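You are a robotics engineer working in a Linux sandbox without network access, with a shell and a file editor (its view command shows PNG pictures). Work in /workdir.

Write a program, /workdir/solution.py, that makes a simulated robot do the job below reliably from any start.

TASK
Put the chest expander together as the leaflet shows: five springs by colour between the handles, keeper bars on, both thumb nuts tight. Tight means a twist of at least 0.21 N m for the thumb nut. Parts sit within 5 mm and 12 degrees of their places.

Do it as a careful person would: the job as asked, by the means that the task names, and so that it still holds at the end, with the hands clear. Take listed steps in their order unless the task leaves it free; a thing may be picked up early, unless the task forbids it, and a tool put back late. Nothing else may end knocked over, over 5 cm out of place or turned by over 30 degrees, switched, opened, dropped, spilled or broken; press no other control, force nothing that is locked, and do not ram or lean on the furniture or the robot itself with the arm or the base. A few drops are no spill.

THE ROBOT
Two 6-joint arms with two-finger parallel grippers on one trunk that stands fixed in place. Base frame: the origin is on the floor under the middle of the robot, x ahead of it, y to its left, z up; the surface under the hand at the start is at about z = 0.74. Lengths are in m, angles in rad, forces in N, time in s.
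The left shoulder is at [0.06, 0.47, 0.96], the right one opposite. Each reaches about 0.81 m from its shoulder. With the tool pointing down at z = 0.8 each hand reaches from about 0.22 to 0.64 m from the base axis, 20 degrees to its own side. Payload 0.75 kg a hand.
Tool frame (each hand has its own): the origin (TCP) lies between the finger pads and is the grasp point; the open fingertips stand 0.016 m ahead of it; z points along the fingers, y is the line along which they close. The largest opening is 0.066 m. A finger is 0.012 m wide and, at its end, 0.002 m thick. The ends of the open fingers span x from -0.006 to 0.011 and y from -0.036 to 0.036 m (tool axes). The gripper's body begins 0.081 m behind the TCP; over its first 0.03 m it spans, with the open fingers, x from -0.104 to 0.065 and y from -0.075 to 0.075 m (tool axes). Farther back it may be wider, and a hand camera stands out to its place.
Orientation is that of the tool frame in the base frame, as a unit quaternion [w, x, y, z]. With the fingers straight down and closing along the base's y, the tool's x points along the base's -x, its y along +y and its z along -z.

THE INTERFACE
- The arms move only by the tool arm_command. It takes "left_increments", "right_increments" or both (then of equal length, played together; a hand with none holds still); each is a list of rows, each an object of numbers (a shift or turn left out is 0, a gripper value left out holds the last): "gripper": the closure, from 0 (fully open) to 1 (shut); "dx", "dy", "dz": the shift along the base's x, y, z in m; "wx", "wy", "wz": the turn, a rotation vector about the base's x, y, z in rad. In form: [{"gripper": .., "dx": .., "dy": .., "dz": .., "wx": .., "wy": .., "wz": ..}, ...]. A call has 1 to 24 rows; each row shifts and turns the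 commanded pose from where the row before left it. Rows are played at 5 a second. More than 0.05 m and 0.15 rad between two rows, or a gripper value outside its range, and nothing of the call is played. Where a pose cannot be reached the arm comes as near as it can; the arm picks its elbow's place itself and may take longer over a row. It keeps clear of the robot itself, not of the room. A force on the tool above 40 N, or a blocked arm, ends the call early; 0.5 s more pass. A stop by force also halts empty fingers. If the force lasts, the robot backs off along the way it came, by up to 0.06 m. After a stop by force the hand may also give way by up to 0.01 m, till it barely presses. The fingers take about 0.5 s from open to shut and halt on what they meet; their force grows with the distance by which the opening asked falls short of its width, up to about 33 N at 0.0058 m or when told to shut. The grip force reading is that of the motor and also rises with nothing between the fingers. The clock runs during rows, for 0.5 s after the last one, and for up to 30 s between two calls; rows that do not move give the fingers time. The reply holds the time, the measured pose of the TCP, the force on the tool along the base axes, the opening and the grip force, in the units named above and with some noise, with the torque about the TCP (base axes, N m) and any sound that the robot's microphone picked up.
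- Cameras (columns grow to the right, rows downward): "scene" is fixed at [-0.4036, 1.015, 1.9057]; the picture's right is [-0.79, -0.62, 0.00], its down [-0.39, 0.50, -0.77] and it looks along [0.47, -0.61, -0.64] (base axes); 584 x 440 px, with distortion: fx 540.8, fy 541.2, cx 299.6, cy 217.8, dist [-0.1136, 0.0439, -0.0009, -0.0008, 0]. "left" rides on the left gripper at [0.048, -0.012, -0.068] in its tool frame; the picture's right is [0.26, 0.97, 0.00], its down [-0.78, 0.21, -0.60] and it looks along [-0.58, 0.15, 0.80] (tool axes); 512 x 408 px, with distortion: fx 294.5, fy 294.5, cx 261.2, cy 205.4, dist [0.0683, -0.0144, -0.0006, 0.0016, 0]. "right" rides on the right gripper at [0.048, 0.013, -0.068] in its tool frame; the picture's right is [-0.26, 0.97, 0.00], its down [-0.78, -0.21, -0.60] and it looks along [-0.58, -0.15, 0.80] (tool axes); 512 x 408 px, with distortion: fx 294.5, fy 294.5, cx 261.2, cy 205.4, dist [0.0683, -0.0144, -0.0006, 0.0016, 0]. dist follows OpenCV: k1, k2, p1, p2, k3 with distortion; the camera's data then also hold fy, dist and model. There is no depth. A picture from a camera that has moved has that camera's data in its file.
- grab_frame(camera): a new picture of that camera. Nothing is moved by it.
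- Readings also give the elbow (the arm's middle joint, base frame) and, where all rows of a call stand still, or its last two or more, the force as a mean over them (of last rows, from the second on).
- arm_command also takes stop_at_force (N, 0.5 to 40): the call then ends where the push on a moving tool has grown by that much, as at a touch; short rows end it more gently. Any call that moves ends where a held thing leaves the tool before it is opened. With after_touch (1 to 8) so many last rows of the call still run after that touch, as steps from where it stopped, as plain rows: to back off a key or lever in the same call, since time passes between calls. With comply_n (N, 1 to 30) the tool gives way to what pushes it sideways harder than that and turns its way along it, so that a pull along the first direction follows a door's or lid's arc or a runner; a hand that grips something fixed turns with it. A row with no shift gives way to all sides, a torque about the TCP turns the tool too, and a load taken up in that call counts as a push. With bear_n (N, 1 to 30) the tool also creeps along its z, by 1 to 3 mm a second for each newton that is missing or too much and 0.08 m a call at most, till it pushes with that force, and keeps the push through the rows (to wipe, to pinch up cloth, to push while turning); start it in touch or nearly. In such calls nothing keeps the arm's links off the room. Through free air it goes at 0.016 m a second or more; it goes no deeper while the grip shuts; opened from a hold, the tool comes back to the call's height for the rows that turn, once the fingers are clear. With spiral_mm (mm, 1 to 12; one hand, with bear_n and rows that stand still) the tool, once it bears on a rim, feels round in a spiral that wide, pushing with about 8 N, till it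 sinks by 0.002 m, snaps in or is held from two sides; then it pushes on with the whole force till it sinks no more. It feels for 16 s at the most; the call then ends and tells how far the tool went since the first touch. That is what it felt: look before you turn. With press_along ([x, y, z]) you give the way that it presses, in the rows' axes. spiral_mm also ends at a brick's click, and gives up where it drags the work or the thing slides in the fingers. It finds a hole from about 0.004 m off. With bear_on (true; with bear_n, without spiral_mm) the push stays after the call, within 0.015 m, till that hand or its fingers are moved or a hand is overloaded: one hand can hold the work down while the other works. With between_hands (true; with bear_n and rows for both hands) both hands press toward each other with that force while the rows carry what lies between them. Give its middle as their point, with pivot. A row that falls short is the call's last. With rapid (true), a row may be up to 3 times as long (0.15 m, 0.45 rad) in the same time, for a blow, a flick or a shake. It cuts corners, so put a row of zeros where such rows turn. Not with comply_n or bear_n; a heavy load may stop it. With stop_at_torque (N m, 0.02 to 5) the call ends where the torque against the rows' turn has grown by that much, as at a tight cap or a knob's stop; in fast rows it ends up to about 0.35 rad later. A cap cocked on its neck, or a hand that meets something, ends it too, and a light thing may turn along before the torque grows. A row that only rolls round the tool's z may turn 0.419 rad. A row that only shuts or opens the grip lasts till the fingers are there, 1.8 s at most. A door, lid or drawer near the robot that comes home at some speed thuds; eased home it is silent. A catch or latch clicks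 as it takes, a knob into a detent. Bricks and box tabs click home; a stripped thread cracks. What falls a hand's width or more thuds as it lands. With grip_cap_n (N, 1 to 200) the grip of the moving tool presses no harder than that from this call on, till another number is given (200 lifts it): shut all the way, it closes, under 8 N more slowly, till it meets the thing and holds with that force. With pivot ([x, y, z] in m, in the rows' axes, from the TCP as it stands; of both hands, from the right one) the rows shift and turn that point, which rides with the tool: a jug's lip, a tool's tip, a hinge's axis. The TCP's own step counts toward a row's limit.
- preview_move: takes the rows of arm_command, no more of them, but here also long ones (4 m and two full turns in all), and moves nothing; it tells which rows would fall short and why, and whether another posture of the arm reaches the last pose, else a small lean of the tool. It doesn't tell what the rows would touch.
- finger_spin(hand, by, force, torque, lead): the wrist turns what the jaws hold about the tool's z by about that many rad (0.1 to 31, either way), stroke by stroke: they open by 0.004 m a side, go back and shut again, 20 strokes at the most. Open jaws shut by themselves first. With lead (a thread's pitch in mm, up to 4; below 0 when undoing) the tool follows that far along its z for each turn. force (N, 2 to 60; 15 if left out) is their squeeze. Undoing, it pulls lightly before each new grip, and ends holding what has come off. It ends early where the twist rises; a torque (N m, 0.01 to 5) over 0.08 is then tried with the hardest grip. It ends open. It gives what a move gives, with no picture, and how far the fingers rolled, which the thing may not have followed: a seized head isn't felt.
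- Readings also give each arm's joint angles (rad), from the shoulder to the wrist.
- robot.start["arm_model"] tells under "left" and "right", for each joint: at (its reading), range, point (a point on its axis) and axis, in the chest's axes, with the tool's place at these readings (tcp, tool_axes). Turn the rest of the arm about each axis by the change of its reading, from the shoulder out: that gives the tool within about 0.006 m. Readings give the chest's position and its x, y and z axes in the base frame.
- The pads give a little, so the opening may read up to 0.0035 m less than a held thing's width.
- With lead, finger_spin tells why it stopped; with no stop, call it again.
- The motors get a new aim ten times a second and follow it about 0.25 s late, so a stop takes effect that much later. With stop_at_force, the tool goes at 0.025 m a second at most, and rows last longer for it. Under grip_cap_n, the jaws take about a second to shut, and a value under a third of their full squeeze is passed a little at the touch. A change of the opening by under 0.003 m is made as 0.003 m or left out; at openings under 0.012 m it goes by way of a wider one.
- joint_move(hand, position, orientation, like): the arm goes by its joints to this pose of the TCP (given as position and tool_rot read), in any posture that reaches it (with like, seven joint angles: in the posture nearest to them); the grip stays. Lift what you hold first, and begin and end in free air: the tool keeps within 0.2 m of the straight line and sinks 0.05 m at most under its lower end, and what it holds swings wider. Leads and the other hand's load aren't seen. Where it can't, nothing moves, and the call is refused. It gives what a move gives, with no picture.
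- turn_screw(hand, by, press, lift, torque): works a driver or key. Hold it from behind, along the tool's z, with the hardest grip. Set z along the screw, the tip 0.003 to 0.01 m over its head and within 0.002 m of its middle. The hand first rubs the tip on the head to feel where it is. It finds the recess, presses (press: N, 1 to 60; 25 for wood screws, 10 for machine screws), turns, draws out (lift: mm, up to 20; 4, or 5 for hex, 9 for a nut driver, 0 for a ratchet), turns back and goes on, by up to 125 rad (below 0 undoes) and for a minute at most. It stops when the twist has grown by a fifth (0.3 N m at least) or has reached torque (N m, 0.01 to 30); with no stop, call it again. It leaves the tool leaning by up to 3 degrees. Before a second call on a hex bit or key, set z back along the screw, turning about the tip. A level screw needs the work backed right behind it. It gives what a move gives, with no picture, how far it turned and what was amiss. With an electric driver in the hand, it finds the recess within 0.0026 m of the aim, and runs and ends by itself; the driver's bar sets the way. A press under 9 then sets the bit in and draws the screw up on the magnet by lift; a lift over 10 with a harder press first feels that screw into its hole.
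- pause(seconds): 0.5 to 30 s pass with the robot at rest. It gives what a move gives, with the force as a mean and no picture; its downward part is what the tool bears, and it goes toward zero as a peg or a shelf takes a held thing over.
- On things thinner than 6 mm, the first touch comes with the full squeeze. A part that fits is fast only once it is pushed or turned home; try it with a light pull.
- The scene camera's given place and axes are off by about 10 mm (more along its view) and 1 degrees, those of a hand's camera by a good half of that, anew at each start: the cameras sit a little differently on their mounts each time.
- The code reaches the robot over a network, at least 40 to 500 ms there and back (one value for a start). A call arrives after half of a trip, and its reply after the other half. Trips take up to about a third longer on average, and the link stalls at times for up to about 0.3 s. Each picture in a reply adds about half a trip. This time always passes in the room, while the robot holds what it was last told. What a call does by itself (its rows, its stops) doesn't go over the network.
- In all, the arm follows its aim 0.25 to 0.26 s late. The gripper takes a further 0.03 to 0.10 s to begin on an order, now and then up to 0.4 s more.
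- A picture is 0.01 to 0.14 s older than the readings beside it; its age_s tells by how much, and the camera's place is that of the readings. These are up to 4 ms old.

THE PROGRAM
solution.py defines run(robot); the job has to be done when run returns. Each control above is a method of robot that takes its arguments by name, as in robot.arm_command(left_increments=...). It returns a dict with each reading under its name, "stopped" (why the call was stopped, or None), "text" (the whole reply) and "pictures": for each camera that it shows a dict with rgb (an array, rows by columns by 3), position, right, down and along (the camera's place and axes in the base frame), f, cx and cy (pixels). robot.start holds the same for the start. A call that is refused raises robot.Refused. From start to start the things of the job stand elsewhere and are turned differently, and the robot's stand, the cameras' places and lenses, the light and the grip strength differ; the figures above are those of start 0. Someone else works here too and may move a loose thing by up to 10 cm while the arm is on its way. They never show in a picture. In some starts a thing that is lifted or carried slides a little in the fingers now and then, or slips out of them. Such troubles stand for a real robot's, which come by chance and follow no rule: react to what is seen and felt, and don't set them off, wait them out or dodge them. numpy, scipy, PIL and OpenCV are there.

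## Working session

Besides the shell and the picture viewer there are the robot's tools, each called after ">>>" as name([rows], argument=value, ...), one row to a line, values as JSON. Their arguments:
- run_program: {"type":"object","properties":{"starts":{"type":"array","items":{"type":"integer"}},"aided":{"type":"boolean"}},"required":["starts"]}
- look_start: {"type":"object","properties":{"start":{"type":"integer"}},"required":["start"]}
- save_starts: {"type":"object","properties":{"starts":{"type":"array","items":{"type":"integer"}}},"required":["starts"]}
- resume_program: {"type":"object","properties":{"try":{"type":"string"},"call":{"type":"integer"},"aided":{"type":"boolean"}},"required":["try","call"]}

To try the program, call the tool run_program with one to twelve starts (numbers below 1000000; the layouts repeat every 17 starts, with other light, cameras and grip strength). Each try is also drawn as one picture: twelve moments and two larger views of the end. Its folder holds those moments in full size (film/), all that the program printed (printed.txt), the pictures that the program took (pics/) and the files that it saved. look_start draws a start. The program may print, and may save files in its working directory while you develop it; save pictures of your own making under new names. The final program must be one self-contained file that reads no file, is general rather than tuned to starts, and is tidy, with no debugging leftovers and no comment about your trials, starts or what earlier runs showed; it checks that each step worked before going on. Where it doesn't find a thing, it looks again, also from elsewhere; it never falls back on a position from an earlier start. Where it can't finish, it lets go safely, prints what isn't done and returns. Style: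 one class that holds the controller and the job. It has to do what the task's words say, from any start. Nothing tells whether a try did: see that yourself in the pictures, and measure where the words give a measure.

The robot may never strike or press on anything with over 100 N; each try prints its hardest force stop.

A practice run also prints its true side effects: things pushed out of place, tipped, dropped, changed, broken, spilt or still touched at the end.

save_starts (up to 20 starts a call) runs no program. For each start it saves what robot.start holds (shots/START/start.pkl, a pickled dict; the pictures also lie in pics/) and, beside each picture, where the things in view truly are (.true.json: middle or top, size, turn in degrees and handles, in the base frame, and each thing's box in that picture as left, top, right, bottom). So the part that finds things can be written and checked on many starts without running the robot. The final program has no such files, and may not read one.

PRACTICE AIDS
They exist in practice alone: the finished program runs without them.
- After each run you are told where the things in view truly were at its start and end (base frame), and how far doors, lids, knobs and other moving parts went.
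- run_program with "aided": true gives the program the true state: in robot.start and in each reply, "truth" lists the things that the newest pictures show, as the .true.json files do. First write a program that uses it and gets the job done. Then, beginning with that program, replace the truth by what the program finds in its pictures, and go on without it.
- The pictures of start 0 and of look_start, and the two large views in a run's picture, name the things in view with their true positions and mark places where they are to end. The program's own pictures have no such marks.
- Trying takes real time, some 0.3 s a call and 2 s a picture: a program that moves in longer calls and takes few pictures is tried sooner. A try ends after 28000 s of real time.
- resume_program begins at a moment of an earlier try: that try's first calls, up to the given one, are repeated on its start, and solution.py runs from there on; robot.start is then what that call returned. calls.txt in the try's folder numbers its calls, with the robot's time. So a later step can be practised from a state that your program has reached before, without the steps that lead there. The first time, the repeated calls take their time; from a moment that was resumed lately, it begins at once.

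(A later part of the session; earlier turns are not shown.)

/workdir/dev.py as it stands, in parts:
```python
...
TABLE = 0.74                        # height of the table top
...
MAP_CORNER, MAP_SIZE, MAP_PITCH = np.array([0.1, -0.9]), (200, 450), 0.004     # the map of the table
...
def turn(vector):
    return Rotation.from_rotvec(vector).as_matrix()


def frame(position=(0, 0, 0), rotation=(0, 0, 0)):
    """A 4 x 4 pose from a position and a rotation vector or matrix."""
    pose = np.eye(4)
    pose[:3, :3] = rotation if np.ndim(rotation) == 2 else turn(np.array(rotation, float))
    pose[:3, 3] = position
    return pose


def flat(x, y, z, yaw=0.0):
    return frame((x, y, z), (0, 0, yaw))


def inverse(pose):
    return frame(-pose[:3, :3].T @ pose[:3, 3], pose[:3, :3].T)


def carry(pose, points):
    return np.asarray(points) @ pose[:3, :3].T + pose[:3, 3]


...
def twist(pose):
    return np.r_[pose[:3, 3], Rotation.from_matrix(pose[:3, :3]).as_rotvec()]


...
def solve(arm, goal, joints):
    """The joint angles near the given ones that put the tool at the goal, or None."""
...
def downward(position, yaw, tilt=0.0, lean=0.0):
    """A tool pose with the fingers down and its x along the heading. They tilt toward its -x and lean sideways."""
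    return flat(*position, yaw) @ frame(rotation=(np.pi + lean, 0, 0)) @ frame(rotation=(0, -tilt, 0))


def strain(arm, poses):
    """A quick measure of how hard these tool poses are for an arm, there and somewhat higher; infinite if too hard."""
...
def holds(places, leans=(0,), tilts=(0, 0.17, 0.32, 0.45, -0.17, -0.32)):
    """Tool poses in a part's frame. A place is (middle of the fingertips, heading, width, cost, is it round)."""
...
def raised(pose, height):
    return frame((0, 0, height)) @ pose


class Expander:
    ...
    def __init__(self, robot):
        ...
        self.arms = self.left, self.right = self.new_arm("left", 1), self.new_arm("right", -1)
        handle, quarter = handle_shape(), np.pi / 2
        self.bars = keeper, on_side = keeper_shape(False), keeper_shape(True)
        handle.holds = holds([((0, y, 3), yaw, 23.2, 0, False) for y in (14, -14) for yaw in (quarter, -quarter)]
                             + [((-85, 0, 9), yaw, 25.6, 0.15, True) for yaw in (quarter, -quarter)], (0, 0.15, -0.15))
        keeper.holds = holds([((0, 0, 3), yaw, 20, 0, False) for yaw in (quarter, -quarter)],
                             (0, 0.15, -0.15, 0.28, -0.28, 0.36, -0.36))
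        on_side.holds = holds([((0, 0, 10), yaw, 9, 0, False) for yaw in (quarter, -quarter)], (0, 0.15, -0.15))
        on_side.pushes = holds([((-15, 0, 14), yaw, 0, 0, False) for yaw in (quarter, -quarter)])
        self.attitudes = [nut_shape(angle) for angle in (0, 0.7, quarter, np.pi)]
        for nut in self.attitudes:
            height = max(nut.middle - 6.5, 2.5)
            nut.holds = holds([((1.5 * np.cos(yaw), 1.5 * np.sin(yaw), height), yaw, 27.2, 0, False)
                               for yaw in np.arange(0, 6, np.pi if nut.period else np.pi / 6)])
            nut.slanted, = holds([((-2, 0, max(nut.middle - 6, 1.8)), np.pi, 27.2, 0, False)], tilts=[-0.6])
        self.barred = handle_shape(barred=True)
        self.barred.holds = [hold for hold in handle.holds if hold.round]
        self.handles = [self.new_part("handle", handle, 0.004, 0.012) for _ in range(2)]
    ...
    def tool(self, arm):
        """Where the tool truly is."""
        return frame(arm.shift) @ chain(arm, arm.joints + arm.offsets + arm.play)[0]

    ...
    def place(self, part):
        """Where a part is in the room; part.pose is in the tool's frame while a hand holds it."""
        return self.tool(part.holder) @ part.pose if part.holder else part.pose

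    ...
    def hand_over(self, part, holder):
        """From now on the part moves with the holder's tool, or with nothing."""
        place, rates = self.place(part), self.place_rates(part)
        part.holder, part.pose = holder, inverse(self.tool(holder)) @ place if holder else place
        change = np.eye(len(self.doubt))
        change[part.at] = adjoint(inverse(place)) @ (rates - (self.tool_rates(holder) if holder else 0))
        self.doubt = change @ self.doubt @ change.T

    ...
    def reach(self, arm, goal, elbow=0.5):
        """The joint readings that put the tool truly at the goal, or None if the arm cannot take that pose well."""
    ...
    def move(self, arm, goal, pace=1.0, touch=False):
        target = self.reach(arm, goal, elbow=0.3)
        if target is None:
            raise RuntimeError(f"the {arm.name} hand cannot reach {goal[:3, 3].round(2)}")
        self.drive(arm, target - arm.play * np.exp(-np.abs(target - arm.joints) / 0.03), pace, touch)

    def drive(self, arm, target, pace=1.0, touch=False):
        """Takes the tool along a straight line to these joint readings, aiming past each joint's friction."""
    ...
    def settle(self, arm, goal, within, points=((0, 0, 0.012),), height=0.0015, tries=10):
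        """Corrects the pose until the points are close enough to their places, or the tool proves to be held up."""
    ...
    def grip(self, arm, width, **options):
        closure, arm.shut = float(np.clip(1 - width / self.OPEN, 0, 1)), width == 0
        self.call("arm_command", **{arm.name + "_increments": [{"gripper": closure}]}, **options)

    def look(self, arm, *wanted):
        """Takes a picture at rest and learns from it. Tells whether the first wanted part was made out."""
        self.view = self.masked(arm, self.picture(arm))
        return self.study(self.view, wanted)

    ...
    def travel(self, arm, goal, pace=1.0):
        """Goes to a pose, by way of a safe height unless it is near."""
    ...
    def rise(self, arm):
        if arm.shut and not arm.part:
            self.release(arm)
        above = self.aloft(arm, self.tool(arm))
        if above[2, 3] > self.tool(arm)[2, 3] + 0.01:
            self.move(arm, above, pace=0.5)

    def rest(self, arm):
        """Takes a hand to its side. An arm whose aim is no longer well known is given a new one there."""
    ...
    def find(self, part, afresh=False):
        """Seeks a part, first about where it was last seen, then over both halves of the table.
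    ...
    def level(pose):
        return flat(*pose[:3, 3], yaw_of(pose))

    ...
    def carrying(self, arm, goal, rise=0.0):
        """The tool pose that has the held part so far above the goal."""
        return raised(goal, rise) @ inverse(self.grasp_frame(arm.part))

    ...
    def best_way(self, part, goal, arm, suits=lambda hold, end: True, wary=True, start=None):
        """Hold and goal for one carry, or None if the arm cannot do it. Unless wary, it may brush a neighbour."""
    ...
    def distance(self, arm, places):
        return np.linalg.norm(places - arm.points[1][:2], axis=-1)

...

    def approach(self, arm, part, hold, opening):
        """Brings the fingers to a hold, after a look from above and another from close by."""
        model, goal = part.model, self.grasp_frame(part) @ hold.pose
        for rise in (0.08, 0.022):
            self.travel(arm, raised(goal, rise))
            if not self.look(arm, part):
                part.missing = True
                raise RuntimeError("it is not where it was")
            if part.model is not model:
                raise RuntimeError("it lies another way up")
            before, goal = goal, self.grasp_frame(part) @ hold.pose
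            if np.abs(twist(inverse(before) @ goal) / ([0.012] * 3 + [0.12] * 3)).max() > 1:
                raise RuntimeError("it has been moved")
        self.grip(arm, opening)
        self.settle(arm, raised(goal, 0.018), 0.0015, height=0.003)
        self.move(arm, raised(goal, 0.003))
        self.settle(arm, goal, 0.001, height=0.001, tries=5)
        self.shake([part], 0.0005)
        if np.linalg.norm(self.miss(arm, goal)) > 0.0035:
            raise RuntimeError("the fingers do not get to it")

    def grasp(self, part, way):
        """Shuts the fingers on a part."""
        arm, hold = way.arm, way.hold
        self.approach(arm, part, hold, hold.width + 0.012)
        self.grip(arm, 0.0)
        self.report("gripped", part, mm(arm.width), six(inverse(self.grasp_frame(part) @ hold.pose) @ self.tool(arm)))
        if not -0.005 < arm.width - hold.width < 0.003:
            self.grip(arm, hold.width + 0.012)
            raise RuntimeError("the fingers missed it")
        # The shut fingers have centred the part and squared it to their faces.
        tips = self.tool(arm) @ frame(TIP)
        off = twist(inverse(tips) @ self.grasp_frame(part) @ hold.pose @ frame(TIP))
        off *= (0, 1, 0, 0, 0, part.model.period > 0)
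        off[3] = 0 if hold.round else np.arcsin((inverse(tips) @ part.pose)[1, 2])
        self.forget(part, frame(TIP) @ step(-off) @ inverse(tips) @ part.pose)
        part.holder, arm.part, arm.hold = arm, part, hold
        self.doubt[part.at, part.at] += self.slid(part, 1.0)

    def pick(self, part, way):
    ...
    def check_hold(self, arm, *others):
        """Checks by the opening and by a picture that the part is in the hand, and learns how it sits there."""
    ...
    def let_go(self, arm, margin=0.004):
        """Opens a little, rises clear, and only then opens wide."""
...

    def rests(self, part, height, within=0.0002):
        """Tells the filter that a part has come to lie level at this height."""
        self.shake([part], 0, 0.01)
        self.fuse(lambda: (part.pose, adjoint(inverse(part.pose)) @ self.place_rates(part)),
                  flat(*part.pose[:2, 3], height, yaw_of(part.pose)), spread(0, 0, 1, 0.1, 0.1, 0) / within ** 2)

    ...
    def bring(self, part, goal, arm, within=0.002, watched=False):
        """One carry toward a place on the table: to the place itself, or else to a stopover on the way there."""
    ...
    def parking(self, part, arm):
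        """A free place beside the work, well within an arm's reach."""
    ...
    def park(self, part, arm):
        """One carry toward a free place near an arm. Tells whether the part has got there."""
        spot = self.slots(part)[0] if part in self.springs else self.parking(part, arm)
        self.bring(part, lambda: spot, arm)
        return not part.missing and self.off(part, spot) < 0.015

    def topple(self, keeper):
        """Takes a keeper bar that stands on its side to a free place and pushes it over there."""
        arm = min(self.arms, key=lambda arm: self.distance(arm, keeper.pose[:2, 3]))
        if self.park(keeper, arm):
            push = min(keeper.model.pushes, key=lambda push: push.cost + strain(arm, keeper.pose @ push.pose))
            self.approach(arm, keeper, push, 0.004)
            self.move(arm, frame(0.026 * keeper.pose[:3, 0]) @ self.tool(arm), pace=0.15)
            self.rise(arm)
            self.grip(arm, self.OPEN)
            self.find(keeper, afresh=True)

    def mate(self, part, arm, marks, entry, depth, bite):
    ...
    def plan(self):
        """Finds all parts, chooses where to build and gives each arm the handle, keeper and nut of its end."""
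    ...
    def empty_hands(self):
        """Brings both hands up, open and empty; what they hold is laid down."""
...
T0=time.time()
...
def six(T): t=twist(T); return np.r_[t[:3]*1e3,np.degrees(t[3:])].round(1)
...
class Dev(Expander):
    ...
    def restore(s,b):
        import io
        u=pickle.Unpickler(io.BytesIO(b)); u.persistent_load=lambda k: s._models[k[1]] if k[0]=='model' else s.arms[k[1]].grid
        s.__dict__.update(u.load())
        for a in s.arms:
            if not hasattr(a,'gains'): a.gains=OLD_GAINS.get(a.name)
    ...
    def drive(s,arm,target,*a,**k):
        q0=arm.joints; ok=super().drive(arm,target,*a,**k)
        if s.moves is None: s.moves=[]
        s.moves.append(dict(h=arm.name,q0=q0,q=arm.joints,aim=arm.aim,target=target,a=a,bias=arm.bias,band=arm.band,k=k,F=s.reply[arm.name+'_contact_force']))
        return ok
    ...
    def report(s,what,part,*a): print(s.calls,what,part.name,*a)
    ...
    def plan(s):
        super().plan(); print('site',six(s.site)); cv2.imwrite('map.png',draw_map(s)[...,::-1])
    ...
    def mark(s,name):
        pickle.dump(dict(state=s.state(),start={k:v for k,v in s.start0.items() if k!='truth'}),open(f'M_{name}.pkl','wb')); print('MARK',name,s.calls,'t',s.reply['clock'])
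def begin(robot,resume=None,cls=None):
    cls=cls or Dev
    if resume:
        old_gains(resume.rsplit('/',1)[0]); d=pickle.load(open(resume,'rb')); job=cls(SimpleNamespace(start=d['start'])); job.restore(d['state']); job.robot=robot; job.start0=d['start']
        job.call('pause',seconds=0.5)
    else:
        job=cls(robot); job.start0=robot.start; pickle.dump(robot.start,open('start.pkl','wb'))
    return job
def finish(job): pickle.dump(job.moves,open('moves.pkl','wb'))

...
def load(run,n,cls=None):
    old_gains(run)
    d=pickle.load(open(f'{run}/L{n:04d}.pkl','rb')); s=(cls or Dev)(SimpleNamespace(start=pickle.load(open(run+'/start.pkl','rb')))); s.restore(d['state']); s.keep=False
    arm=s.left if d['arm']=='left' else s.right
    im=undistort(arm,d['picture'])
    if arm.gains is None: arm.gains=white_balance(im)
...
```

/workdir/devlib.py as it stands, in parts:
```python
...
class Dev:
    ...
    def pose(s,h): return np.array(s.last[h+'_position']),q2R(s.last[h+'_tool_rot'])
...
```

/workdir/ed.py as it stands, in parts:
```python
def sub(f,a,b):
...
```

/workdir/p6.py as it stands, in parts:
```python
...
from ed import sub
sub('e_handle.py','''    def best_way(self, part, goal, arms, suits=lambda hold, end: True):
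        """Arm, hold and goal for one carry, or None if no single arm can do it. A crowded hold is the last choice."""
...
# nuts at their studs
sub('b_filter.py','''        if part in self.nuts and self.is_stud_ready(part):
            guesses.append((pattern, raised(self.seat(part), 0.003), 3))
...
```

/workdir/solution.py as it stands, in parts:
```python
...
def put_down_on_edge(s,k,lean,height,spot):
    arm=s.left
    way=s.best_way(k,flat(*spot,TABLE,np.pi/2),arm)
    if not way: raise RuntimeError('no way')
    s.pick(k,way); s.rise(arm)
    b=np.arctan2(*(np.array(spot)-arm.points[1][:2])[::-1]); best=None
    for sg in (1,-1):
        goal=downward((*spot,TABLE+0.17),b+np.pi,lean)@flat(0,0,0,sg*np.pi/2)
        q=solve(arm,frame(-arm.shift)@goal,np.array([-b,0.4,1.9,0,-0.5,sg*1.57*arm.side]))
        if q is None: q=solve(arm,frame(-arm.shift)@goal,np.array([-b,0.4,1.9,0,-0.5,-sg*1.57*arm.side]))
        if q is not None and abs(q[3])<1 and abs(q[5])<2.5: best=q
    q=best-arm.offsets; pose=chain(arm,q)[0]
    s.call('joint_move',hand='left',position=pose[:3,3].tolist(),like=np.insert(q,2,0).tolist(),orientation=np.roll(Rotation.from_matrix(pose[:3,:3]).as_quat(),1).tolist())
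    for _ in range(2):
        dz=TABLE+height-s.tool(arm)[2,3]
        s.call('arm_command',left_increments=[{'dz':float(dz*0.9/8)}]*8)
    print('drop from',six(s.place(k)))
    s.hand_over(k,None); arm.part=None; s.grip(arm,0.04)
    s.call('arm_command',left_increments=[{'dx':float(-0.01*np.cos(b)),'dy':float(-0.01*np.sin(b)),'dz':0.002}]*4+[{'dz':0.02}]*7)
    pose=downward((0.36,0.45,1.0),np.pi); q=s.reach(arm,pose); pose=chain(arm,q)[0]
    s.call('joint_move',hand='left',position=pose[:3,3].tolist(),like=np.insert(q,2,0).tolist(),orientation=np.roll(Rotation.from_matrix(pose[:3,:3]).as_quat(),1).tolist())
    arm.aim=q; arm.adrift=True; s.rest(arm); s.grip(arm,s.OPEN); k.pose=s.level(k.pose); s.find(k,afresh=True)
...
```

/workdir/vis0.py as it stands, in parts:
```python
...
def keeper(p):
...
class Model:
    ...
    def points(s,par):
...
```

```bash
cd /workdir; sed -n 300,560p src/f_job.py
```

```text
        arm.drag = arm.drag or np.mean([self.inch(arm) for _ in range(10)])
        self.jostle(arm)
        self.see_nut(arm)
        self.move(arm, raised(self.nut_pose(arm, yaw), 0.003), pace=0.5)

    def hands_off(self, arm):
        """Lets go of the far handle, lifts both hands and looks at the expander and the nut."""
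        self.rise(self.other(arm))
        self.rise(arm)
        self.jostle(arm)
        self.rests(arm.handle, TABLE)
        self.inspect(arm.nut)
        self.check_nut(arm)
        self.report("square", arm.nut, mm(self.height(arm.nut)), mm(self.skew(arm)), mm(self.skew(self.other(arm))), mm(self.span(self.springs[2])))

    def run_down(self, arm):
        """Turns a nut stroke by stroke with a light grip until it bears on the keeper. Keeps the stud in its place."""
        self.come_to_nut(arm)
        home, low = self.level(arm.handle.pose), 0
        for _ in range(14):
            self.take_nut(arm, 2.9, 20)
            height = self.height(arm.nut)
            aside = carry(inverse(home), carry(self.tool(arm), self.NUT))[1]
            shift = -aside * home[:3, 1] * (abs(aside) > 0.004) - (0, 0, 0.003 * (height > 0.0063))
            if shift.any():
                self.nudge(arm, frame(shift) @ self.tool(arm), touch=True, pace=0.5)
            stopped = self.roll(arm, self.wound(arm) + 2.9, 0.25, stop_at_torque=0.07)
            self.report("stroke", arm.nut, mm(shift), mm(self.miss(arm, self.nut_pose(arm, 0))), self.wound(arm), arm.width, self.tq(arm))
            self.leave_nut(arm)
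            low += height < 0.0015
            if stopped or low > 2:
                break
        self.hands_off(arm)
        arm.down = self.height(arm.nut) < 0.0025
        if not arm.down:
            raise RuntimeError("it does not run down")

    def skew(self, arm):
        """How far the other handle's stud lies beside the middle line of an arm's handle."""
        return (inverse(self.level(self.place(arm.handle))) @ self.place(self.other(arm).handle))[1, 3]

    def square(self, arm):
        """Takes up the play of the eyes, which sets the handles parallel. The first nut to be tight also fixes
        the angle of the springs, so until then the holding hand steers that angle. Gives the skew it has reached."""
        other = self.other(arm)
        push = self.place(other.handle)[:3, 0] * (0.008 if other.tight else -0.008)
        for _ in range(2):
            self.nudge(other, frame(push) @ self.tool(other), touch=True, pace=0.4)
            self.report("drawn", arm.nut, six(self.place(other.handle)), mm(self.miss(arm, self.nut_pose(arm, 0))), self.reply[other.name + "_contact_force"], self.reply[arm.name + "_contact_force"])
        for _ in range(0 if other.tight else 5):
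            for hand in self.arms:
                self.doubt[hand.at_play, hand.at_play] += np.diag(self.PLAY ** 2)       # the links give under the pull
            self.look(other, other.handle)
            self.jostle(arm, held=True)
            self.see_nut(arm)
            self.report("skew", arm.nut, mm(self.skew(arm)), mm(self.skew(other)), mm(carry(inverse(self.tool(arm)), arm.nut.pose[:3, 3])))
            if id(arm.handle) not in self.view.fits or abs(self.skew(arm) - self.bent) < 0.0015:
                break
            self.roll(other, np.clip(0.8 * (self.bent - self.skew(arm)) / 0.325, -0.1, 0.1), 0.03)
        torque = self.reply[other.name + "_moment"][2]
        if not other.tight and torque > -0.1:
            self.roll(other, -(min(torque, 0.35) + 0.15) / self.STIFFNESS)       # it leans against the coming twist
            self.report("leans", arm.nut, torque, self.reply[other.name + "_moment"][2])
        return self.skew(arm)

    def inch(self, arm):
        """Turns the wrist on by a little and gives its motor's torque."""
        self.roll(arm, 0.06, still=2)
        return -chain(arm, arm.joints)[0][:3, 2] @ self.reply[arm.name + "_moment"]

    def tighten(self, arm):
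        """Turns the held nut in until the twist is ample or the fingers slip.
        Gives the greatest twist, which counts only if the nut has stayed between the pads."""
        readings, twists, pulling = [], np.zeros(1), True
        while self.wound(arm) > -2.9 and not arm.adrift and arm.width > 0.022:
            readings.append(self.inch(arm) - arm.drag)
            twists = np.convolve(readings, np.ones(3) / 3)
            if twists.max() > 1.7 * self.TWIST or (twists > 0.8 * self.TWIST).sum() >= 10:
                break
            if pulling and twists.max() > 0.6 * self.TWIST:
                self.relax(self.other(arm))
                pulling = False
        self.report("tightened", arm.nut, arm.drag, np.round(readings, 2), twists.max(), self.wound(arm), arm.width)
        greatest = twists.max() * (arm.width > 0.022)
        self.leave_nut(arm)
        return greatest

    def fasten(self, arm):
        """Backs a nut off, squares the expander and tightens the nut."""
        self.come_to_nut(arm)
        self.take_nut(arm, 1.0, 200)
        self.roll(arm, -1.5, 0.15)
        reached = self.square(arm)
        greatest = self.tighten(arm)
        for _ in range(2):
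            if greatest < 1.5 * self.TWIST:                                     # a newly centred grip holds more
                self.take_nut(arm, 1.0, 200)
                greatest = max(greatest, self.tighten(arm))
        self.hands_off(arm)
        if greatest < 1.2 * self.TWIST or self.height(arm.nut) > 0.003:
            arm.down = greatest > 0.5 * self.TWIST and self.height(arm.nut) < 0.003
            raise RuntimeError("it does not get tight")
        error = self.skew(arm) - self.SPARE
        if abs(error) > self.leeway + 0.0012 * self.other(arm).tight:
            self.bent, self.leeway = np.clip((self.bent + reached - error) / 2, -0.007, 0.005), self.leeway * 1.15
            raise RuntimeError("the expander is out of square")
        arm.tight = True

    def turning_place(self, arm):
        """A place on an arm's emptied board where the hand has room to tilt sideways, along the pose's x."""
        middle = self.boards[self.arms.index(arm)].pose[:3, 3]
        spot = min((middle + (x, arm.side * 0.04, BOARD) for x in np.linspace(-0.06, 0.06, 5)),
                   key=lambda spot: abs(self.distance(arm, spot[:2]) - 0.43))
        return flat(*spot, np.arctan2(*(spot - arm.points[1])[1::-1]) + arm.side * 1.3)

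    def turn_up(self, arm):
        """Takes a tumbled nut to a turning place, or there tips it back by up to a quarter turn."""
        nut, model = arm.nut, arm.nut.model
        if self.distance(arm, self.turning_place(arm)[:2, 3]) > 0.52:
            arm = self.other(arm)
        spot = self.turning_place(arm)
        if not model.period:
            self.forget(nut, flat(*nut.pose[:3, 3], yaw_of(spot)), self.shaken(nut, 0.002, 0.001))
        if np.linalg.norm((nut.pose - spot)[:3, 3]) > 0.03 or abs(wrap(yaw_of(nut.pose) - yaw_of(spot))) > 0.35:
            self.bring(nut, lambda: spot, arm)
            return
        self.pick(nut, SimpleNamespace(arm=arm, hold=model.slanted))
        middle = frame((0, 0, model.middle * 1e-3))
        goal = nut.home @ middle @ frame(rotation=(0, -min(model.angle, 1.38), 0)) @ inverse(middle)
        goal = raised(goal, nut.home[2, 3] - carry(goal, model.points)[:, 2].min())
        self.move(arm, self.carrying(arm, goal, 0.03), pace=0.6)
        self.check_hold(arm)
        self.move(arm, self.carrying(arm, goal, 0.005), pace=0.5)
        self.settle(arm, self.carrying(arm, goal, 0.0005), 0.005, height=0.001, tries=5)
        self.report("tipped", nut, six(inverse(goal) @ self.place(nut)), self.reply[arm.name + "_contact_force"])
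        self.let_go(arm)
        self.find(nut, afresh=True)
        self.report("now", nut, nut.model.angle, six(nut.pose))

    # --------------------------------------------------------------------------------- the job

    def plan(self):
        """Finds all parts, chooses where to build and gives each arm the handle, keeper and nut of its end."""
        self.survey()
        self.handles.sort(key=lambda handle: handle.pose[1, 3])
        self.relate(self.handles[0])
        self.site = self.choose_site()
        for lot in (self.keepers, self.nuts):
            lot.sort(key=lambda part: -self.distance(self.right, part.pose[:2, 3]))
        for arm, handle, keeper, nut in zip(self.arms, self.handles, self.keepers, self.nuts):
            arm.handle, arm.keeper, arm.nut = handle, keeper, nut

    def steps(self):
        """The steps that are not done, as name, part and action, in the leaflet's order."""
        first, second = self.handles
        bare = all(keeper in self.parts for keeper in self.keepers)
        loose = [k for k in (2, 1, 3, 0, 4) if bare and not self.is_seated(self.springs[k])]
        if loose and self.mismatch() > (0.0017 if len(loose) == 5 else 0.0024):
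            if len(loose) == 5 and not self.is_first_laid():
                yield "the first handle", first, self.put_first
            if len(loose) < 5 and abs(self.skew(self.left)) > 0.012:
                yield "turning the first handle", first, self.turn_first
            yield "the second handle", second, partial(self.bring, second, self.facing, self.right, 0.0007, True)
        for arm in self.arms:
            for part in (arm.keeper, arm.nut):
                if not self.is_seated(part) and (loose and self.in_the_way(part)
                                                 or not part.model.angle and not self.way_to_seat(part, arm)):
                    yield f"fetching the {arm.name} {part.name}", part, partial(self.park, part, arm)
        for k in loose:
            spring, name = self.springs[k], f"spring {k + 1} ({self.springs[k].name})"
            if k == loose[0] and not self.way_to_seat(spring, self.right):
                yield "fetching " + name, spring, partial(self.park, spring, self.right)
            yield name, spring, partial(self.put_spring, spring)
        for arm in self.arms:
            if arm.keeper.model.angle:
                yield f"laying the {arm.name} keeper bar flat", arm.keeper, partial(self.topple, arm.keeper)
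            if arm.keeper in self.parts:
                yield f"the {arm.name} keeper bar", arm.keeper, partial(self.put_keeper, arm)
        for arm in self.arms:
            if arm.nut.model.angle:
                yield f"turning up the {arm.name} thumb nut", arm.nut, partial(self.turn_up, arm)
            if not arm.down and not self.is_seated(arm.nut):
                yield f"putting on the {arm.name} thumb nut", arm.nut, partial(self.start_nut, arm)
            if not arm.down:
                yield f"running down the {arm.name} thumb nut", arm.nut, partial(self.run_down, arm)
            if not arm.tight:
                yield f"tightening the {arm.name} thumb nut", arm.nut, partial(self.fasten, arm)

    def empty_hands(self):
        """Brings both hands up, open and empty; what they hold is laid down."""
        for arm in self.arms:
            part = arm.part
            if part in self.handles and self.place(part)[2, 3] < TABLE + 0.015:
                self.let_go(arm)
                part.missing = True
            self.rise(arm)
            if arm.part and arm.width < arm.hold.width - 0.006:
                self.hand_over(part, None)
                arm.part, part.missing = None, True
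            elif arm.part:
                homes = (self.slots(part) if part in self.springs else []) + ([] if part.home is None else [part.home])
                home = min((pose for home in homes for pose in self.alike(part, home)),
                           key=lambda pose: strain(arm, pose @ arm.hold.pose))
                self.lay(arm, lambda: home)
            if arm.width < self.OPEN - 0.004:
                self.grip(arm, self.OPEN)
        for arm in self.arms:
            arm.adrift |= np.abs(arm.bias - self.SAG)[[0, 3, 4, 5]].max() > 0.013
            if arm.adrift:
                self.rest(arm)

    def slots(self, spring):
        """The free places for a spring on the rails of its board, the nearest to the right arm first."""
        others = [part for part in self.springs if part is not spring and part.pose is not None and not part.holder]
        taken = self.footprint(others, margin=0.008)
        slots = [self.boards[1].pose @ flat(0, 0.042 * k, 0.01925) for k in range(-2, 3)]
        slots.sort(key=lambda slot: self.distance(self.right, slot[:2, 3]))
        overlaps = [(self.footprint([spring], [slot]) & taken).sum() for slot in slots]
        return [slot for slot, overlap in zip(slots, overlaps) if overlap == min(overlaps)]

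    def next_step(self, failures):
        """Finds whatever has gone missing and does the first step that is not done."""
        self.empty_hands()
        if self.site is None:
            self.plan()
        suspect = self.undone[0][1] if failures % 3 == 2 else None
        for arm in self.arms if suspect else ():
            self.doubt[arm.at_offsets, arm.at_offsets] += np.eye(6) * 0.005 ** 2
        for part in self.parts:
            if part.pose is None or part.missing or part is suspect:
                self.find(part, afresh=part is suspect)
        self.undone = list(self.steps())
        for name, _, action in self.undone[:1]:
            print("Next:", name)
            self.tries[name] += 1
            action()

    def work(self):
        failures = 0
        while self.undone and failures < 10 and max(self.tries.values(), default=0) < 16:
            failures = 0 if self.attempt(partial(self.next_step, failures)) else failures + 1
        for action in (self.empty_hands, self.empty_hands, partial(self.rest, self.left), partial(self.rest, self.right)):
            self.attempt(action)
        names = [name for name, _, _ in self.undone]
        print("Not done: " + ", ".join(names) if names else "The chest expander is put together.")

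    def attempt(self, action):
        """Tells whether the action went through."""
        try:
            action()
        except (RuntimeError, self.robot.Refused) as trouble:
            print("Trouble:", trouble)
            return False
        return True
```

```bash
cd /workdir; python3 build.py z_dev.py x4.py; for f in t4[0-9].py t5[0-9].py; do echo "== $f: $(grep -o 'runs/[0-9_a-z]*' $f | sort -u | tr '\n' ' ') $(grep -c 'bars\|on_side' $f)"; done; cat src/x11.py src/x4.py; ls runs | tr '\n' ' '
```

```text
== t40.py: runs/027_start runs/027_start205  0
== t41.py: runs/  0
== t42.py: runs/  0
== t43.py: runs/028_start  0
== t44.py: runs/028_start  0
== t45.py:  0
== t46.py: runs/028_start231  0
== t47.py: runs/02  0
== t48.py: runs/028_start231  1
== t49.py: runs/  0
== t50.py: runs/027_ runs/028_ runs/034_  0
== t51.py: runs/  0
== t52.py: runs/  0
== t53.py: runs/034_start237  0
== t54.py:  0
== t55.py:  0
== t56.py:  0
== t57.py:  0
== t58.py: runs/  0
def run(robot):
    t=robot.start['clock']; R='/workdir/runs/'
    if t<1: s=begin(robot)
    else:
        f={0:'028_start231/L0679.pkl',1:'028_start227/L0429.pkl'}[int(t<700)]
        d=pickle.load(open(R+f,'rb')); start=d.get('start') or pickle.load(open(R+f.split('/')[0]+'/start.pkl','rb'))
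        s=Dev(SimpleNamespace(start=start)); s.restore(d['state']); s.robot=robot; s.start0=start; s.call('pause',seconds=0.5)
        pickle.dump(start,open('start.pkl','wb')); s.limit=time.time()-T0+420
        for spring in s.springs:
            if spring.holder: s.check_hold(spring.holder)
    try: s.work()
    except Exception: traceback.print_exc()
    s.mark('end'); finish(s); builtins.print('UNDONE',[u[0] for u in s.undone],s.lap())
def run(robot):
    s=begin(robot); s.keep=True
    try: s.work()
    except Exception: traceback.print_exc()
    s.mark('end'); finish(s); builtins.print('UNDONE',[u[0] for u in s.undone],s.lap())
002_start0 003_start0 004_start0 004_start2 005_start2 006_start2 007_start10 007_start11 007_start3 007_start5 007_start6 007_start8 008_start11 008_start3 009_start0 009_start1 009_start2 009_start4 009_start7 009_start9 010_start0 011_start0 012_start0 013_start0 014_start0 015_start0 016_start0 017_start0 018_start0 019_start0 020_start0 021_start0 022_start1 022_start10 022_start11 022_start12 022_start2 022_start3 022_start4 022_start5 022_start6 022_start7 022_start8 022_start9 023_start0 023_start9 024_start13 024_start14 024_start15 024_start16 024_start17 024_start18 024_start19 024_start21 024_start23 024_start26 024_start27 024_start28 026_start26 027_start205 027_start206 027_start207 027_start209 027_start210 027_start211 027_start212 027_start214 027_start215 027_start216 027_start217 027_start220 028_start221 028_start223 028_start224 028_start225 028_start227 028_start229 028_start230 028_start231 028_start232 028_start233 028_start235 028_start236 029_start231 030_start227 031_start231 032_start227 033_start231 034_start237 034_start239 034_start240 034_start242 034_start243 034_start244 034_start245 034_start246 034_start248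 034_start250 034_start251 034_start252 035_start242 035_start243 035_start245 
```

```bash
cd /workdir; cat t48.py; tail -60 runs/028_start231/log.txt | cut -c1-200; tail -30 runs/033_start231/log.txt | cut -c1-200
```

```text
from dev import *
import dev,time
dev.print=lambda *a: None
ims=[]
for n in (681,684,687):
    s,v=load('runs/028_start231',n); k=s.left.keeper; k.model=s.bars[1]
    s.forget(k,frame((.5042,.321,.7475),np.radians([4.5,2.5,57.2])))
    c=project(v,carry(inverse(s.camera(v.arm)),k.pose[:3,3])).astype(int)*4
    for im in (cv2.resize(np.clip(v.image,0,255).astype(np.uint8),None,fx=4,fy=4,interpolation=cv2.INTER_CUBIC),overlay(s,v,4)): ims.append(im[c[1]-300:c[1]+260,c[0]-260:c[0]+260])
cv2.imwrite('tmp/m.png',np.vstack([np.hstack(ims[::2]),np.hstack(ims[1::2])])[...,::-1])
   L653 r ok *ha86/0/1 *ha71/0/0 *re67/0/1 *bl85/0/0 *bl80/0/1 *ye85/0/1 *ye79/0/0
653 inspected keeper bar [np.True_, np.True_, np.True_, np.True_, np.True_]
   L656 l ok *ke98/0/2
   L659 l ok *ke92/2/2
667 gripped keeper bar 19.0 [ 0.   0.6  0.  -0.3  0.1  0. ]
  STOP 671 stopped in row 6 (left hand): the held thing left the tool; the commanded pose is now the measured one
Trouble: stopped in row 6 (left hand): the held thing left the tool; the commanded pose is now the measured one
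MARK 671 671 t 855.5
STEP t 856 wall 687
   L679 l FAIL pa91/0/1 ha92/0/1 *ke--
   L681 l FAIL pa94/0/1 ha91/0/1 *ke--
   L684 l FAIL pa96/0/1 ha90/0/2 bl97/0/1 ye92/0/1 *ke--
   L687 l ok pa97/0/1 *ke69/n/0 th96/0/0
Next: fetching the left keeper bar
Trouble: a keeper bar is out of reach
MARK 687 687 t 879.7
STEP t 880 wall 705
   L690 l FAIL *ke--
   L693 l FAIL *ke--
   L696 l ok pa97/0/0 *ke71/n/0 th93/0/0
Next: fetching the left keeper bar
Trouble: a keeper bar is out of reach
MARK 696 696 t 894.5
STEP t 894 wall 717
Next: fetching the left keeper bar
Trouble: a keeper bar is out of reach
MARK 696 696 t 894.5
STEP t 894 wall 718
Next: fetching the left keeper bar
Trouble: a keeper bar is out of reach
MARK 696 696 t 894.5
STEP t 894 wall 718
   L699 l FAIL *ke--
   L702 l FAIL *ke--
   L705 l ok pa97/0/0 *ke72/n/0 th90/0/0
Next: fetching the left keeper bar
Trouble: a keeper bar is out of reach
MARK 705 705 t 910.1
STEP t 910 wall 730
Next: fetching the left keeper bar
Trouble: a keeper bar is out of reach
MARK 705 705 t 910.1
STEP t 910 wall 730
Next: fetching the left keeper bar
Trouble: a keeper bar is out of reach
MARK 705 705 t 910.1
STEP t 910 wall 730
   L708 l FAIL *ke--
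   L711 l FAIL *ke--
   L714 l FAIL pa97/0/0 *ke-- th95/0/0
   L717 l FAIL pa99/0/1 *ke-- th95/0/1
   L720 l ok pa90/0/1 ha90/0/2 re85/0/2 bl89/0/1 bl74/0/0 ye94/0/0 ye84/0/1 *ke71/n/0
Next: fetching the left keeper bar
Trouble: a keeper bar is out of reach
MARK 720 720 t 933.8
STEP t 934 wall 749
Next: fetching the left keeper bar
Trouble: a keeper bar is out of reach
Not done: fetching the left keeper bar, the left keeper bar, the right keeper bar, putting on the left thumb nut, running down the left thumb nut, tightening the left thumb nut, putting on the right t
MARK end 722 t 938.1
   L906 r ok *ha91/0/2
   L909 r ok *ha96/0/2
916 gripped handle 24.6 [-0.  -0.1 -0.8  0.2 -0.5  0. ]
   L932 l ok *ha85/0/1 *th87/0/2
   L936 l ok *ha74/0/2 *th79/0/1
940 take thumb nut 6.2 [ 2.2  0.4 20.9] [405.9 212.  740.1   0.4   0.  -90. ] t 1172 wall 460
942 stroke thumb nut [-0. -0. -0.] [[-0.   1.9 -1. ]] -2.885 0.026 0.174
   L947 l ok *ha73/0/0 *th90/0/3
949 take thumb nut 6.3 [ 2.2 -0.5 21. ] [406.1 212.8 739.8  -0.1   0.1 -90.2] t 1191 wall 541
952 stroke thumb nut [-0. -0. -3.] [[ 0.6  0.2 -2.8]] -2.889 0.0252 0.129
   L957 l ok *ha80/0/1 *th83/0/2
962 take thumb nut 4.9 [ 2.3 -0.5 20.3] [406.6 212.7 740.2  -0.5   0.2 -90.1] t 1215 wall 634
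964 stroke thumb nut [-0. -0. -0.] [[-0.6  0.7 -0.9]] -2.897 0.0272 0.079
   L969 l ok *ha80/0/1 *th85/0/3
971 take thumb nut 4.3 [ 3.5  0.7 20.8] [405.3 213.2 740.2  -0.5   0.3 -90.8] t 1235 wall 710
973 stroke thumb nut [0. 0. 0.] [[ 0.3  3.  -0.2]] -2.887 0.0268 0.104
   L978 l ok *ha75/0/1 *th86/0/1
980 take thumb nut 3.8 [ 2.9 -0.3 20.6] [406.4 214.3 740.3  -0.    0.2 -90.6] t 1255 wall 796
982 stroke thumb nut [-0. -0. -0.] [[-0.3  1.6 -0.6]] -2.904 0.0252 0.055
   L987 l ok *ha79/0/1 *th91/0/2
989 take thumb nut 3.2 [ 3.8 -0.4 21.3] [405.5 214.9 740.1  -0.2   0.3 -89.9] t 1273 wall 866
991 stroke thumb nut [0. 0. 0.] [[-0.6  3.1 -0.1]] -2.901 0.027 0.062
   L996 l ok *ha79/0/1 *th84/0/1
999 take thumb nut 2.2 [ 2.4 -0.8 22.2] [405.9 215.7 740.3  -0.2   0.3 -90.1] t 1293 wall 945
  STOP 1001 stopped in row 6 (left hand): the torque grew by the amount asked; the commanded pose is now the measured one
1001 stroke thumb nut [0. 0. 0.] [[0.6 1.3 0.8]] 1.719 0.0262 -0.095
   L1012 l ok *ha69/0/1 *ha89/0/1 *th88/0/1
   L1017 r ok *ha92/0/2 *ha68/0/1
1017 square thumb nut -0.1 -6.2 -8.3 3.7
MARK end 1017 t 1326.2
```

```bash
cd /workdir; cat > tmp/e1.py <<'EOF'
import sys; sys.path.insert(0,'/workdir')
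from ed import sub
sub('b_filter.py','''        on_side.pushes = holds([((-15, 0, 14), yaw, 0, 0, False) for yaw in (quarter, -quarter)])
''','')
sub('f_job.py','''        """Takes a keeper bar that stands on its side to a free place and pushes it over there."""
        arm = min(self.arms, key=lambda arm: self.distance(arm, keeper.pose[:2, 3]))
        if self.park(keeper, arm):
            push = min(keeper.model.pushes, key=lambda push: push.cost + strain(arm, keeper.pose @ push.pose))
            self.approach(arm, keeper, push, 0.004)
            self.move(arm, frame(0.026 * keeper.pose[:3, 0]) @ self.tool(arm), pace=0.15)
            self.rise(arm)
            self.grip(arm, self.OPEN)
            self.find(keeper, afresh=True)
''','''        """Takes a keeper bar that stands on its side to a free place and leans it over there."""
        arm = min(self.arms, key=lambda arm: self.distance(arm, keeper.pose[:2, 3]))
        spot = self.parking(keeper, arm)
        way = self.best_way(keeper, spot, arm)
        if way is None:
            self.bring(keeper, lambda: spot, arm)
            return
        self.pick(keeper, way)
        self.travel(arm, self.carrying(arm, way.goal, 0.04), pace=0.7)
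        outward = (spot[:3, 3] - arm.points[1]) @ way.goal[:3, 0] > 0
        self.tip(arm, way.goal @ frame(rotation=(0, -0.6 if outward else 0.6, 0)), TABLE, 0.008)
''')
sub('e_handle.py','''    def rests(self, part, height, within=0.0002):''','''    def tip(self, arm, goal, ground, margin):
        """Stands the held part on its edge, so that it falls over when the fingers open by the margin."""
        part = arm.part
        goal = raised(goal, ground - carry(goal, part.model.points)[:, 2].min())
        self.move(arm, self.carrying(arm, goal, 0.03), pace=0.6)
        self.check_hold(arm)
        self.move(arm, self.carrying(arm, goal, 0.005), pace=0.5)
        self.settle(arm, self.carrying(arm, goal, 0.0005), 0.005, height=0.001, tries=5)
        self.report("tipped", part, six(inverse(goal) @ self.place(part)), self.reply[arm.name + "_contact_force"])
        self.let_go(arm, margin)
        self.find(part, afresh=True)
        self.report("now", part, part.model.angle, six(part.pose))

    def rests(self, part, height, within=0.0002):''')
sub('f_job.py','''        goal = raised(goal, nut.home[2, 3] - carry(goal, model.points)[:, 2].min())
        self.move(arm, self.carrying(arm, goal, 0.03), pace=0.6)
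        self.check_hold(arm)
        self.move(arm, self.carrying(arm, goal, 0.005), pace=0.5)
        self.settle(arm, self.carrying(arm, goal, 0.0005), 0.005, height=0.001, tries=5)
        self.report("tipped", nut, six(inverse(goal) @ self.place(nut)), self.reply[arm.name + "_contact_force"])
        self.let_go(arm)
        self.find(nut, afresh=True)
        self.report("now", nut, nut.model.angle, six(nut.pose))
''','''        self.tip(arm, goal, nut.home[2, 3], 0.004)
''')
sub('e_handle.py','''    def approach(self, arm, part, hold, opening):''','''    def approach(self, arm, part, hold):''')
sub('e_handle.py','''        self.grip(arm, opening)
''','''        self.grip(arm, hold.width + 0.012)
''')
sub('e_handle.py','''self.approach(arm, part, hold, hold.width + 0.012)''','''self.approach(arm, part, hold)''')
EOF
python3 tmp/e1.py
cat > src/x12.py <<'EOF'
def to(s,arm,goal,pace=0.6,n=1):
    here=s.tool(arm); q=arm.joints
    for k in range(1,n+1):
        d=twist(inverse(here)@goal)[3:]; p=frame(here[:3,3]+(goal-here)[:3,3]*k/n,here[:3,:3]@turn(d*k/n))
        q=solve(arm,frame(-arm.shift)@p,q+arm.offsets)-arm.offsets; print('q',q.round(2)); s.drive(arm,q,pace)
def put_down_on_edge(s,k,lean,y):
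    arm=s.left; row=int((y-MAP_CORNER[1])/MAP_PITCH); edge=MAP_CORNER[0]+MAP_PITCH*np.flatnonzero(s.table[row])[0]
    spot=flat(edge+0.03,y,TABLE,0); print('edge',edge)
    way=s.best_way(k,spot,arm,lambda h,e: not h.lean and not h.tilt) or s.best_way(k,spot,arm,lambda h,e: not h.lean)
    if not way: raise RuntimeError('no way')
    s.pick(k,way); s.travel(arm,s.carrying(arm,way.goal,0.14)); s.check_hold(arm); up=s.tool(arm)
    goal=frame(spot[:3,3],(0,-lean,0))@frame(-spot[:3,3])@way.goal
    goal=raised(goal,TABLE-carry(goal,k.model.points)[:,2].min())
    to(s,arm,s.carrying(arm,goal,0.14),n=4); s.look(arm,*s.boards)
    to(s,arm,s.carrying(arm,goal,0.02)); s.look(arm,k,*s.boards)
    for _ in range(3): to(s,arm,s.carrying(arm,goal,0.003))
    print('drop from',six(s.place(k)),s.reply['left_contact_force'])
    s.hand_over(k,None); arm.part=None; s.grip(arm,0.028)
    to(s,arm,s.tool(arm)@frame((0,0,-0.025)),0.1); to(s,arm,raised(s.tool(arm),0.14)); to(s,arm,up,n=4)
    s.rest(arm); s.grip(arm,s.OPEN); k.pose=s.level(k.pose); s.find(k,afresh=True)
def run(robot):
    s=begin(robot); s.keep=True; rng=np.random.default_rng(1); done=0
    try:
        s.empty_hands(); s.plan(); k=s.right.keeper; s.rest(s.right)
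        while time.time()-T0<900 and done<3:
            try:
                s.empty_hands()
                if k.pose is None or k.missing: s.find(k)
                if k.model.angle:
                    print('ON SIDE',six(k.pose)); s.topple(k); print('AFTER',k.model.angle,six(k.pose)); done+=not k.model.angle
                else:
                    put_down_on_edge(s,k,rng.uniform(1.3,1.45),s.site[1,3]+0.03); print('LANDED',k.model.angle,six(k.pose))
            except RuntimeError as e:
                print('Trouble',e); done+=0.5
    except Exception: traceback.print_exc()
    s.mark('end'); finish(s)
EOF
python3 build.py z_dev.py x12.py
cat > t59.py <<'EOF'
from dev import *
import dev,sys,glob
for run in sys.argv[1:]:
    d=pickle.load(open(run+'/M_end.pkl','rb')); s=Dev(SimpleNamespace(start=d['start'])); s.restore(d['state']); arm=s.left
    y=s.site[1,3]+0.03; row=int((y-MAP_CORNER[1])/MAP_PITCH); edge=MAP_CORNER[0]+MAP_PITCH*np.flatnonzero(s.table[row])[0]
    print=builtins.print
    print(run,'edge',edge,'y',y,six(s.handles[0].pose)); print(arm.limits.T)
    for yaw in (np.pi/2,-np.pi/2):
        p=downward((edge+0.03,y,TABLE+0.15),yaw); q=s.reach(arm,p); print('yaw',yaw,q)
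        if q is None: continue
        for a in (0.35,0.7,1.05,1.4):
            g=frame(p[:3,3],turn((0,-a,0))@p[:3,:3]); q=solve(arm,g,q); print(a,q.round(2))
        q=solve(arm,raised(g,-0.14),q); print('low',q.round(2))
EOF
python3 t59.py runs/035_start24*
```

```text
runs/035_start242 edge 0.28800000000000003 y 0.12599999999999997 [501.2 192.5 739.8  -0.    0.1 -86.9]
[[-3.05433 -1.81514  0.03491 -3.05433 -1.8326  -3.05433]
 [ 3.05433  1.22173  3.10669  3.05433  2.19911  3.05433]]
yaw 1.5707963267948966 [ 0.96002682  0.3621103   1.65755204 -0.12678807  1.15011486 -0.66337331]
0.35 [ 1.07  0.27  1.85 -0.4   0.89 -0.27]
0.7 [ 1.21  0.27  2.   -0.93  0.85  0.27]
1.05 [ 1.33  0.36  2.08 -1.38  1.03  0.76]
1.4 [ 1.4   0.54  2.1  -1.64  1.34  1.06]
low [ 1.4   0.98  1.93 -1.7   1.37  1.34]
yaw -1.5707963267948966 [ 0.95972278  0.36188152  1.65791849 -0.12583247  1.14872823  2.47750198]
0.35 [ 1.07  0.27  1.85 -0.4   0.89  2.87]
0.7 [ 1.21  0.27  2.   -0.94  0.85  3.41]
1.05 [ 1.33  0.36  2.08 -1.38  1.03  3.9 ]
1.4 [ 1.39  0.54  2.1  -1.64  1.34  4.2 ]
low [ 1.39  0.98  1.93 -1.71  1.37  4.49]
runs/035_start243 edge 0.24000000000000002 y 0.021999999999999992 [ 409.8   80.3  740.5   -0.4   -0.  -109. ]
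[[-3.05433 -1.81514  0.03491 -3.05433 -1.8326  -3.05433]
 [ 3.05433  1.22173  3.10669  3.05433  2.19911  3.05433]]
yaw 1.5707963267948966 [ 1.11970592  0.5592069   1.32804808  0.00688814  1.27776023 -0.4179494 ]
0.35 [ 1.26  0.49  1.48 -0.38  1.09 -0.14]
0.7 [ 1.39  0.5   1.6  -0.81  1.06  0.24]
1.05 [ 1.49  0.59  1.66 -1.19  1.2   0.58]
1.4 [ 1.54  0.73  1.67 -1.48  1.43  0.81]
low [ 1.54  1.1   1.5  -1.51  1.41  1.03]
yaw -1.5707963267948966 [1.11983818 0.5585245  1.32923409 0.00759879 1.27577287 2.72355285]
0.35 [ 1.26  0.49  1.49 -0.38  1.08  3.  ]
0.7 [ 1.39  0.5   1.6  -0.81  1.06  3.38]
1.05 [ 1.49  0.59  1.66 -1.19  1.19  3.72]
1.4 [ 1.54  0.73  1.67 -1.48  1.43  3.96]
low [ 1.54  1.1   1.5  -1.51  1.41  4.17]
runs/035_start245 edge 0.24000000000000002 y 0.10199999999999995 [468.8 184.4 739.9  -0.2  -0.1 -78.5]
[[-3.05433 -1.81514  0.03491 -3.05433 -1.8326  -3.05433]
 [ 3.05433  1.22173  3.10669  3.05433  2.19911  3.05433]]
yaw 1.5707963267948966 [ 1.05463298  0.34174229  1.69028958 -0.04420514  1.13545711 -0.50181391]
0.35 [ 1.2   0.27  1.84 -0.41  0.94 -0.14]
0.7 [ 1.35  0.29  1.96 -0.89  0.94  0.35]
1.05 [ 1.47  0.4   2.02 -1.27  1.13  0.75]
1.4 [ 1.54  0.57  2.02 -1.51  1.41  1.02]
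low [ 1.54  1.    1.86 -1.56  1.4   1.28]
yaw -1.5707963267948966 [ 1.05461249  0.34140068  1.69082994 -0.04334494  1.13381509  2.63937809]
0.35 [ 1.2   0.27  1.85 -0.41  0.94  3.  ]
0.7 [ 1.35  0.29  1.96 -0.89  0.94  3.49]
1.05 [ 1.47  0.4   2.02 -1.27  1.13  3.89]
1.4 [ 1.54  0.57  2.02 -1.51  1.41  4.16]
low [ 1.54  1.    1.86 -1.56  1.4   4.43]
```

```bash
cd /workdir; cat > t60.py <<'EOF'
from dev import *
import dev,sys,glob
for run in sys.argv[1:]:
    d=pickle.load(open(run+'/M_end.pkl','rb')); s=Dev(SimpleNamespace(start=d['start'])); s.restore(d['state'])
    builtins.print(run,six(s.boards[0].pose)[[0,1,5]],six(s.site)[[0,1,5]])
EOF
python3 t60.py runs/034_*; sed -i 's/lambda h,e: not h.lean and not h.tilt) or s.best_way(k,spot,arm,lambda h,e: not h.lean)/lambda h,e: not h.lean and not h.tilt) or s.best_way(k,spot,arm,lambda h,e: not h.lean)\n    if way and yaw_of(way.goal@way.hold.pose)<0: way.goal=way.goal@flat(0,0,0,np.pi)/' src/x12.py; python3 build.py z_dev.py x12.py
```

```text
runs/034_start237 [535.  441.7 176.7] [408.  92.  90.]
runs/034_start239 [529.2 426.9  -1.3] [408.  76.  90.]
runs/034_start240 [539.1 392.2   0.9] [412.  36.  90.]
runs/034_start242 [491.9 428.6 179. ] [372.  96.  90.]
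runs/034_start243 [432.4 333.1 175.3] [312.  -8.  90.]
runs/034_start244 [577.6 382.3   0.2] [448.  36.  90.]
runs/034_start245 [433.1 434.7 175.9] [312.  80.  90.]Traceback (most recent call last):
  File "/workdir/t60.py", line 5, in <module>
    builtins.print(run,six(s.boards[0].pose)[[0,1,5]],six(s.site)[[0,1,5]])
                                                      ~~~^^^^^^^^
  File "/workdir/dev.py", line 2053, in six
    def six(T): t=twist(T); return np.r_[t[:3]*1e3,np.degrees(t[3:])].round(1)
                  ~~~~~^^^
  File "/workdir/dev.py", line 61, in twist
    return np.r_[pose[:3, 3], Rotation.from_matrix(pose[:3, :3]).as_rotvec()]
                 ~~~~^^^^^^^
TypeError: 'NoneType' object is not subscriptable
```

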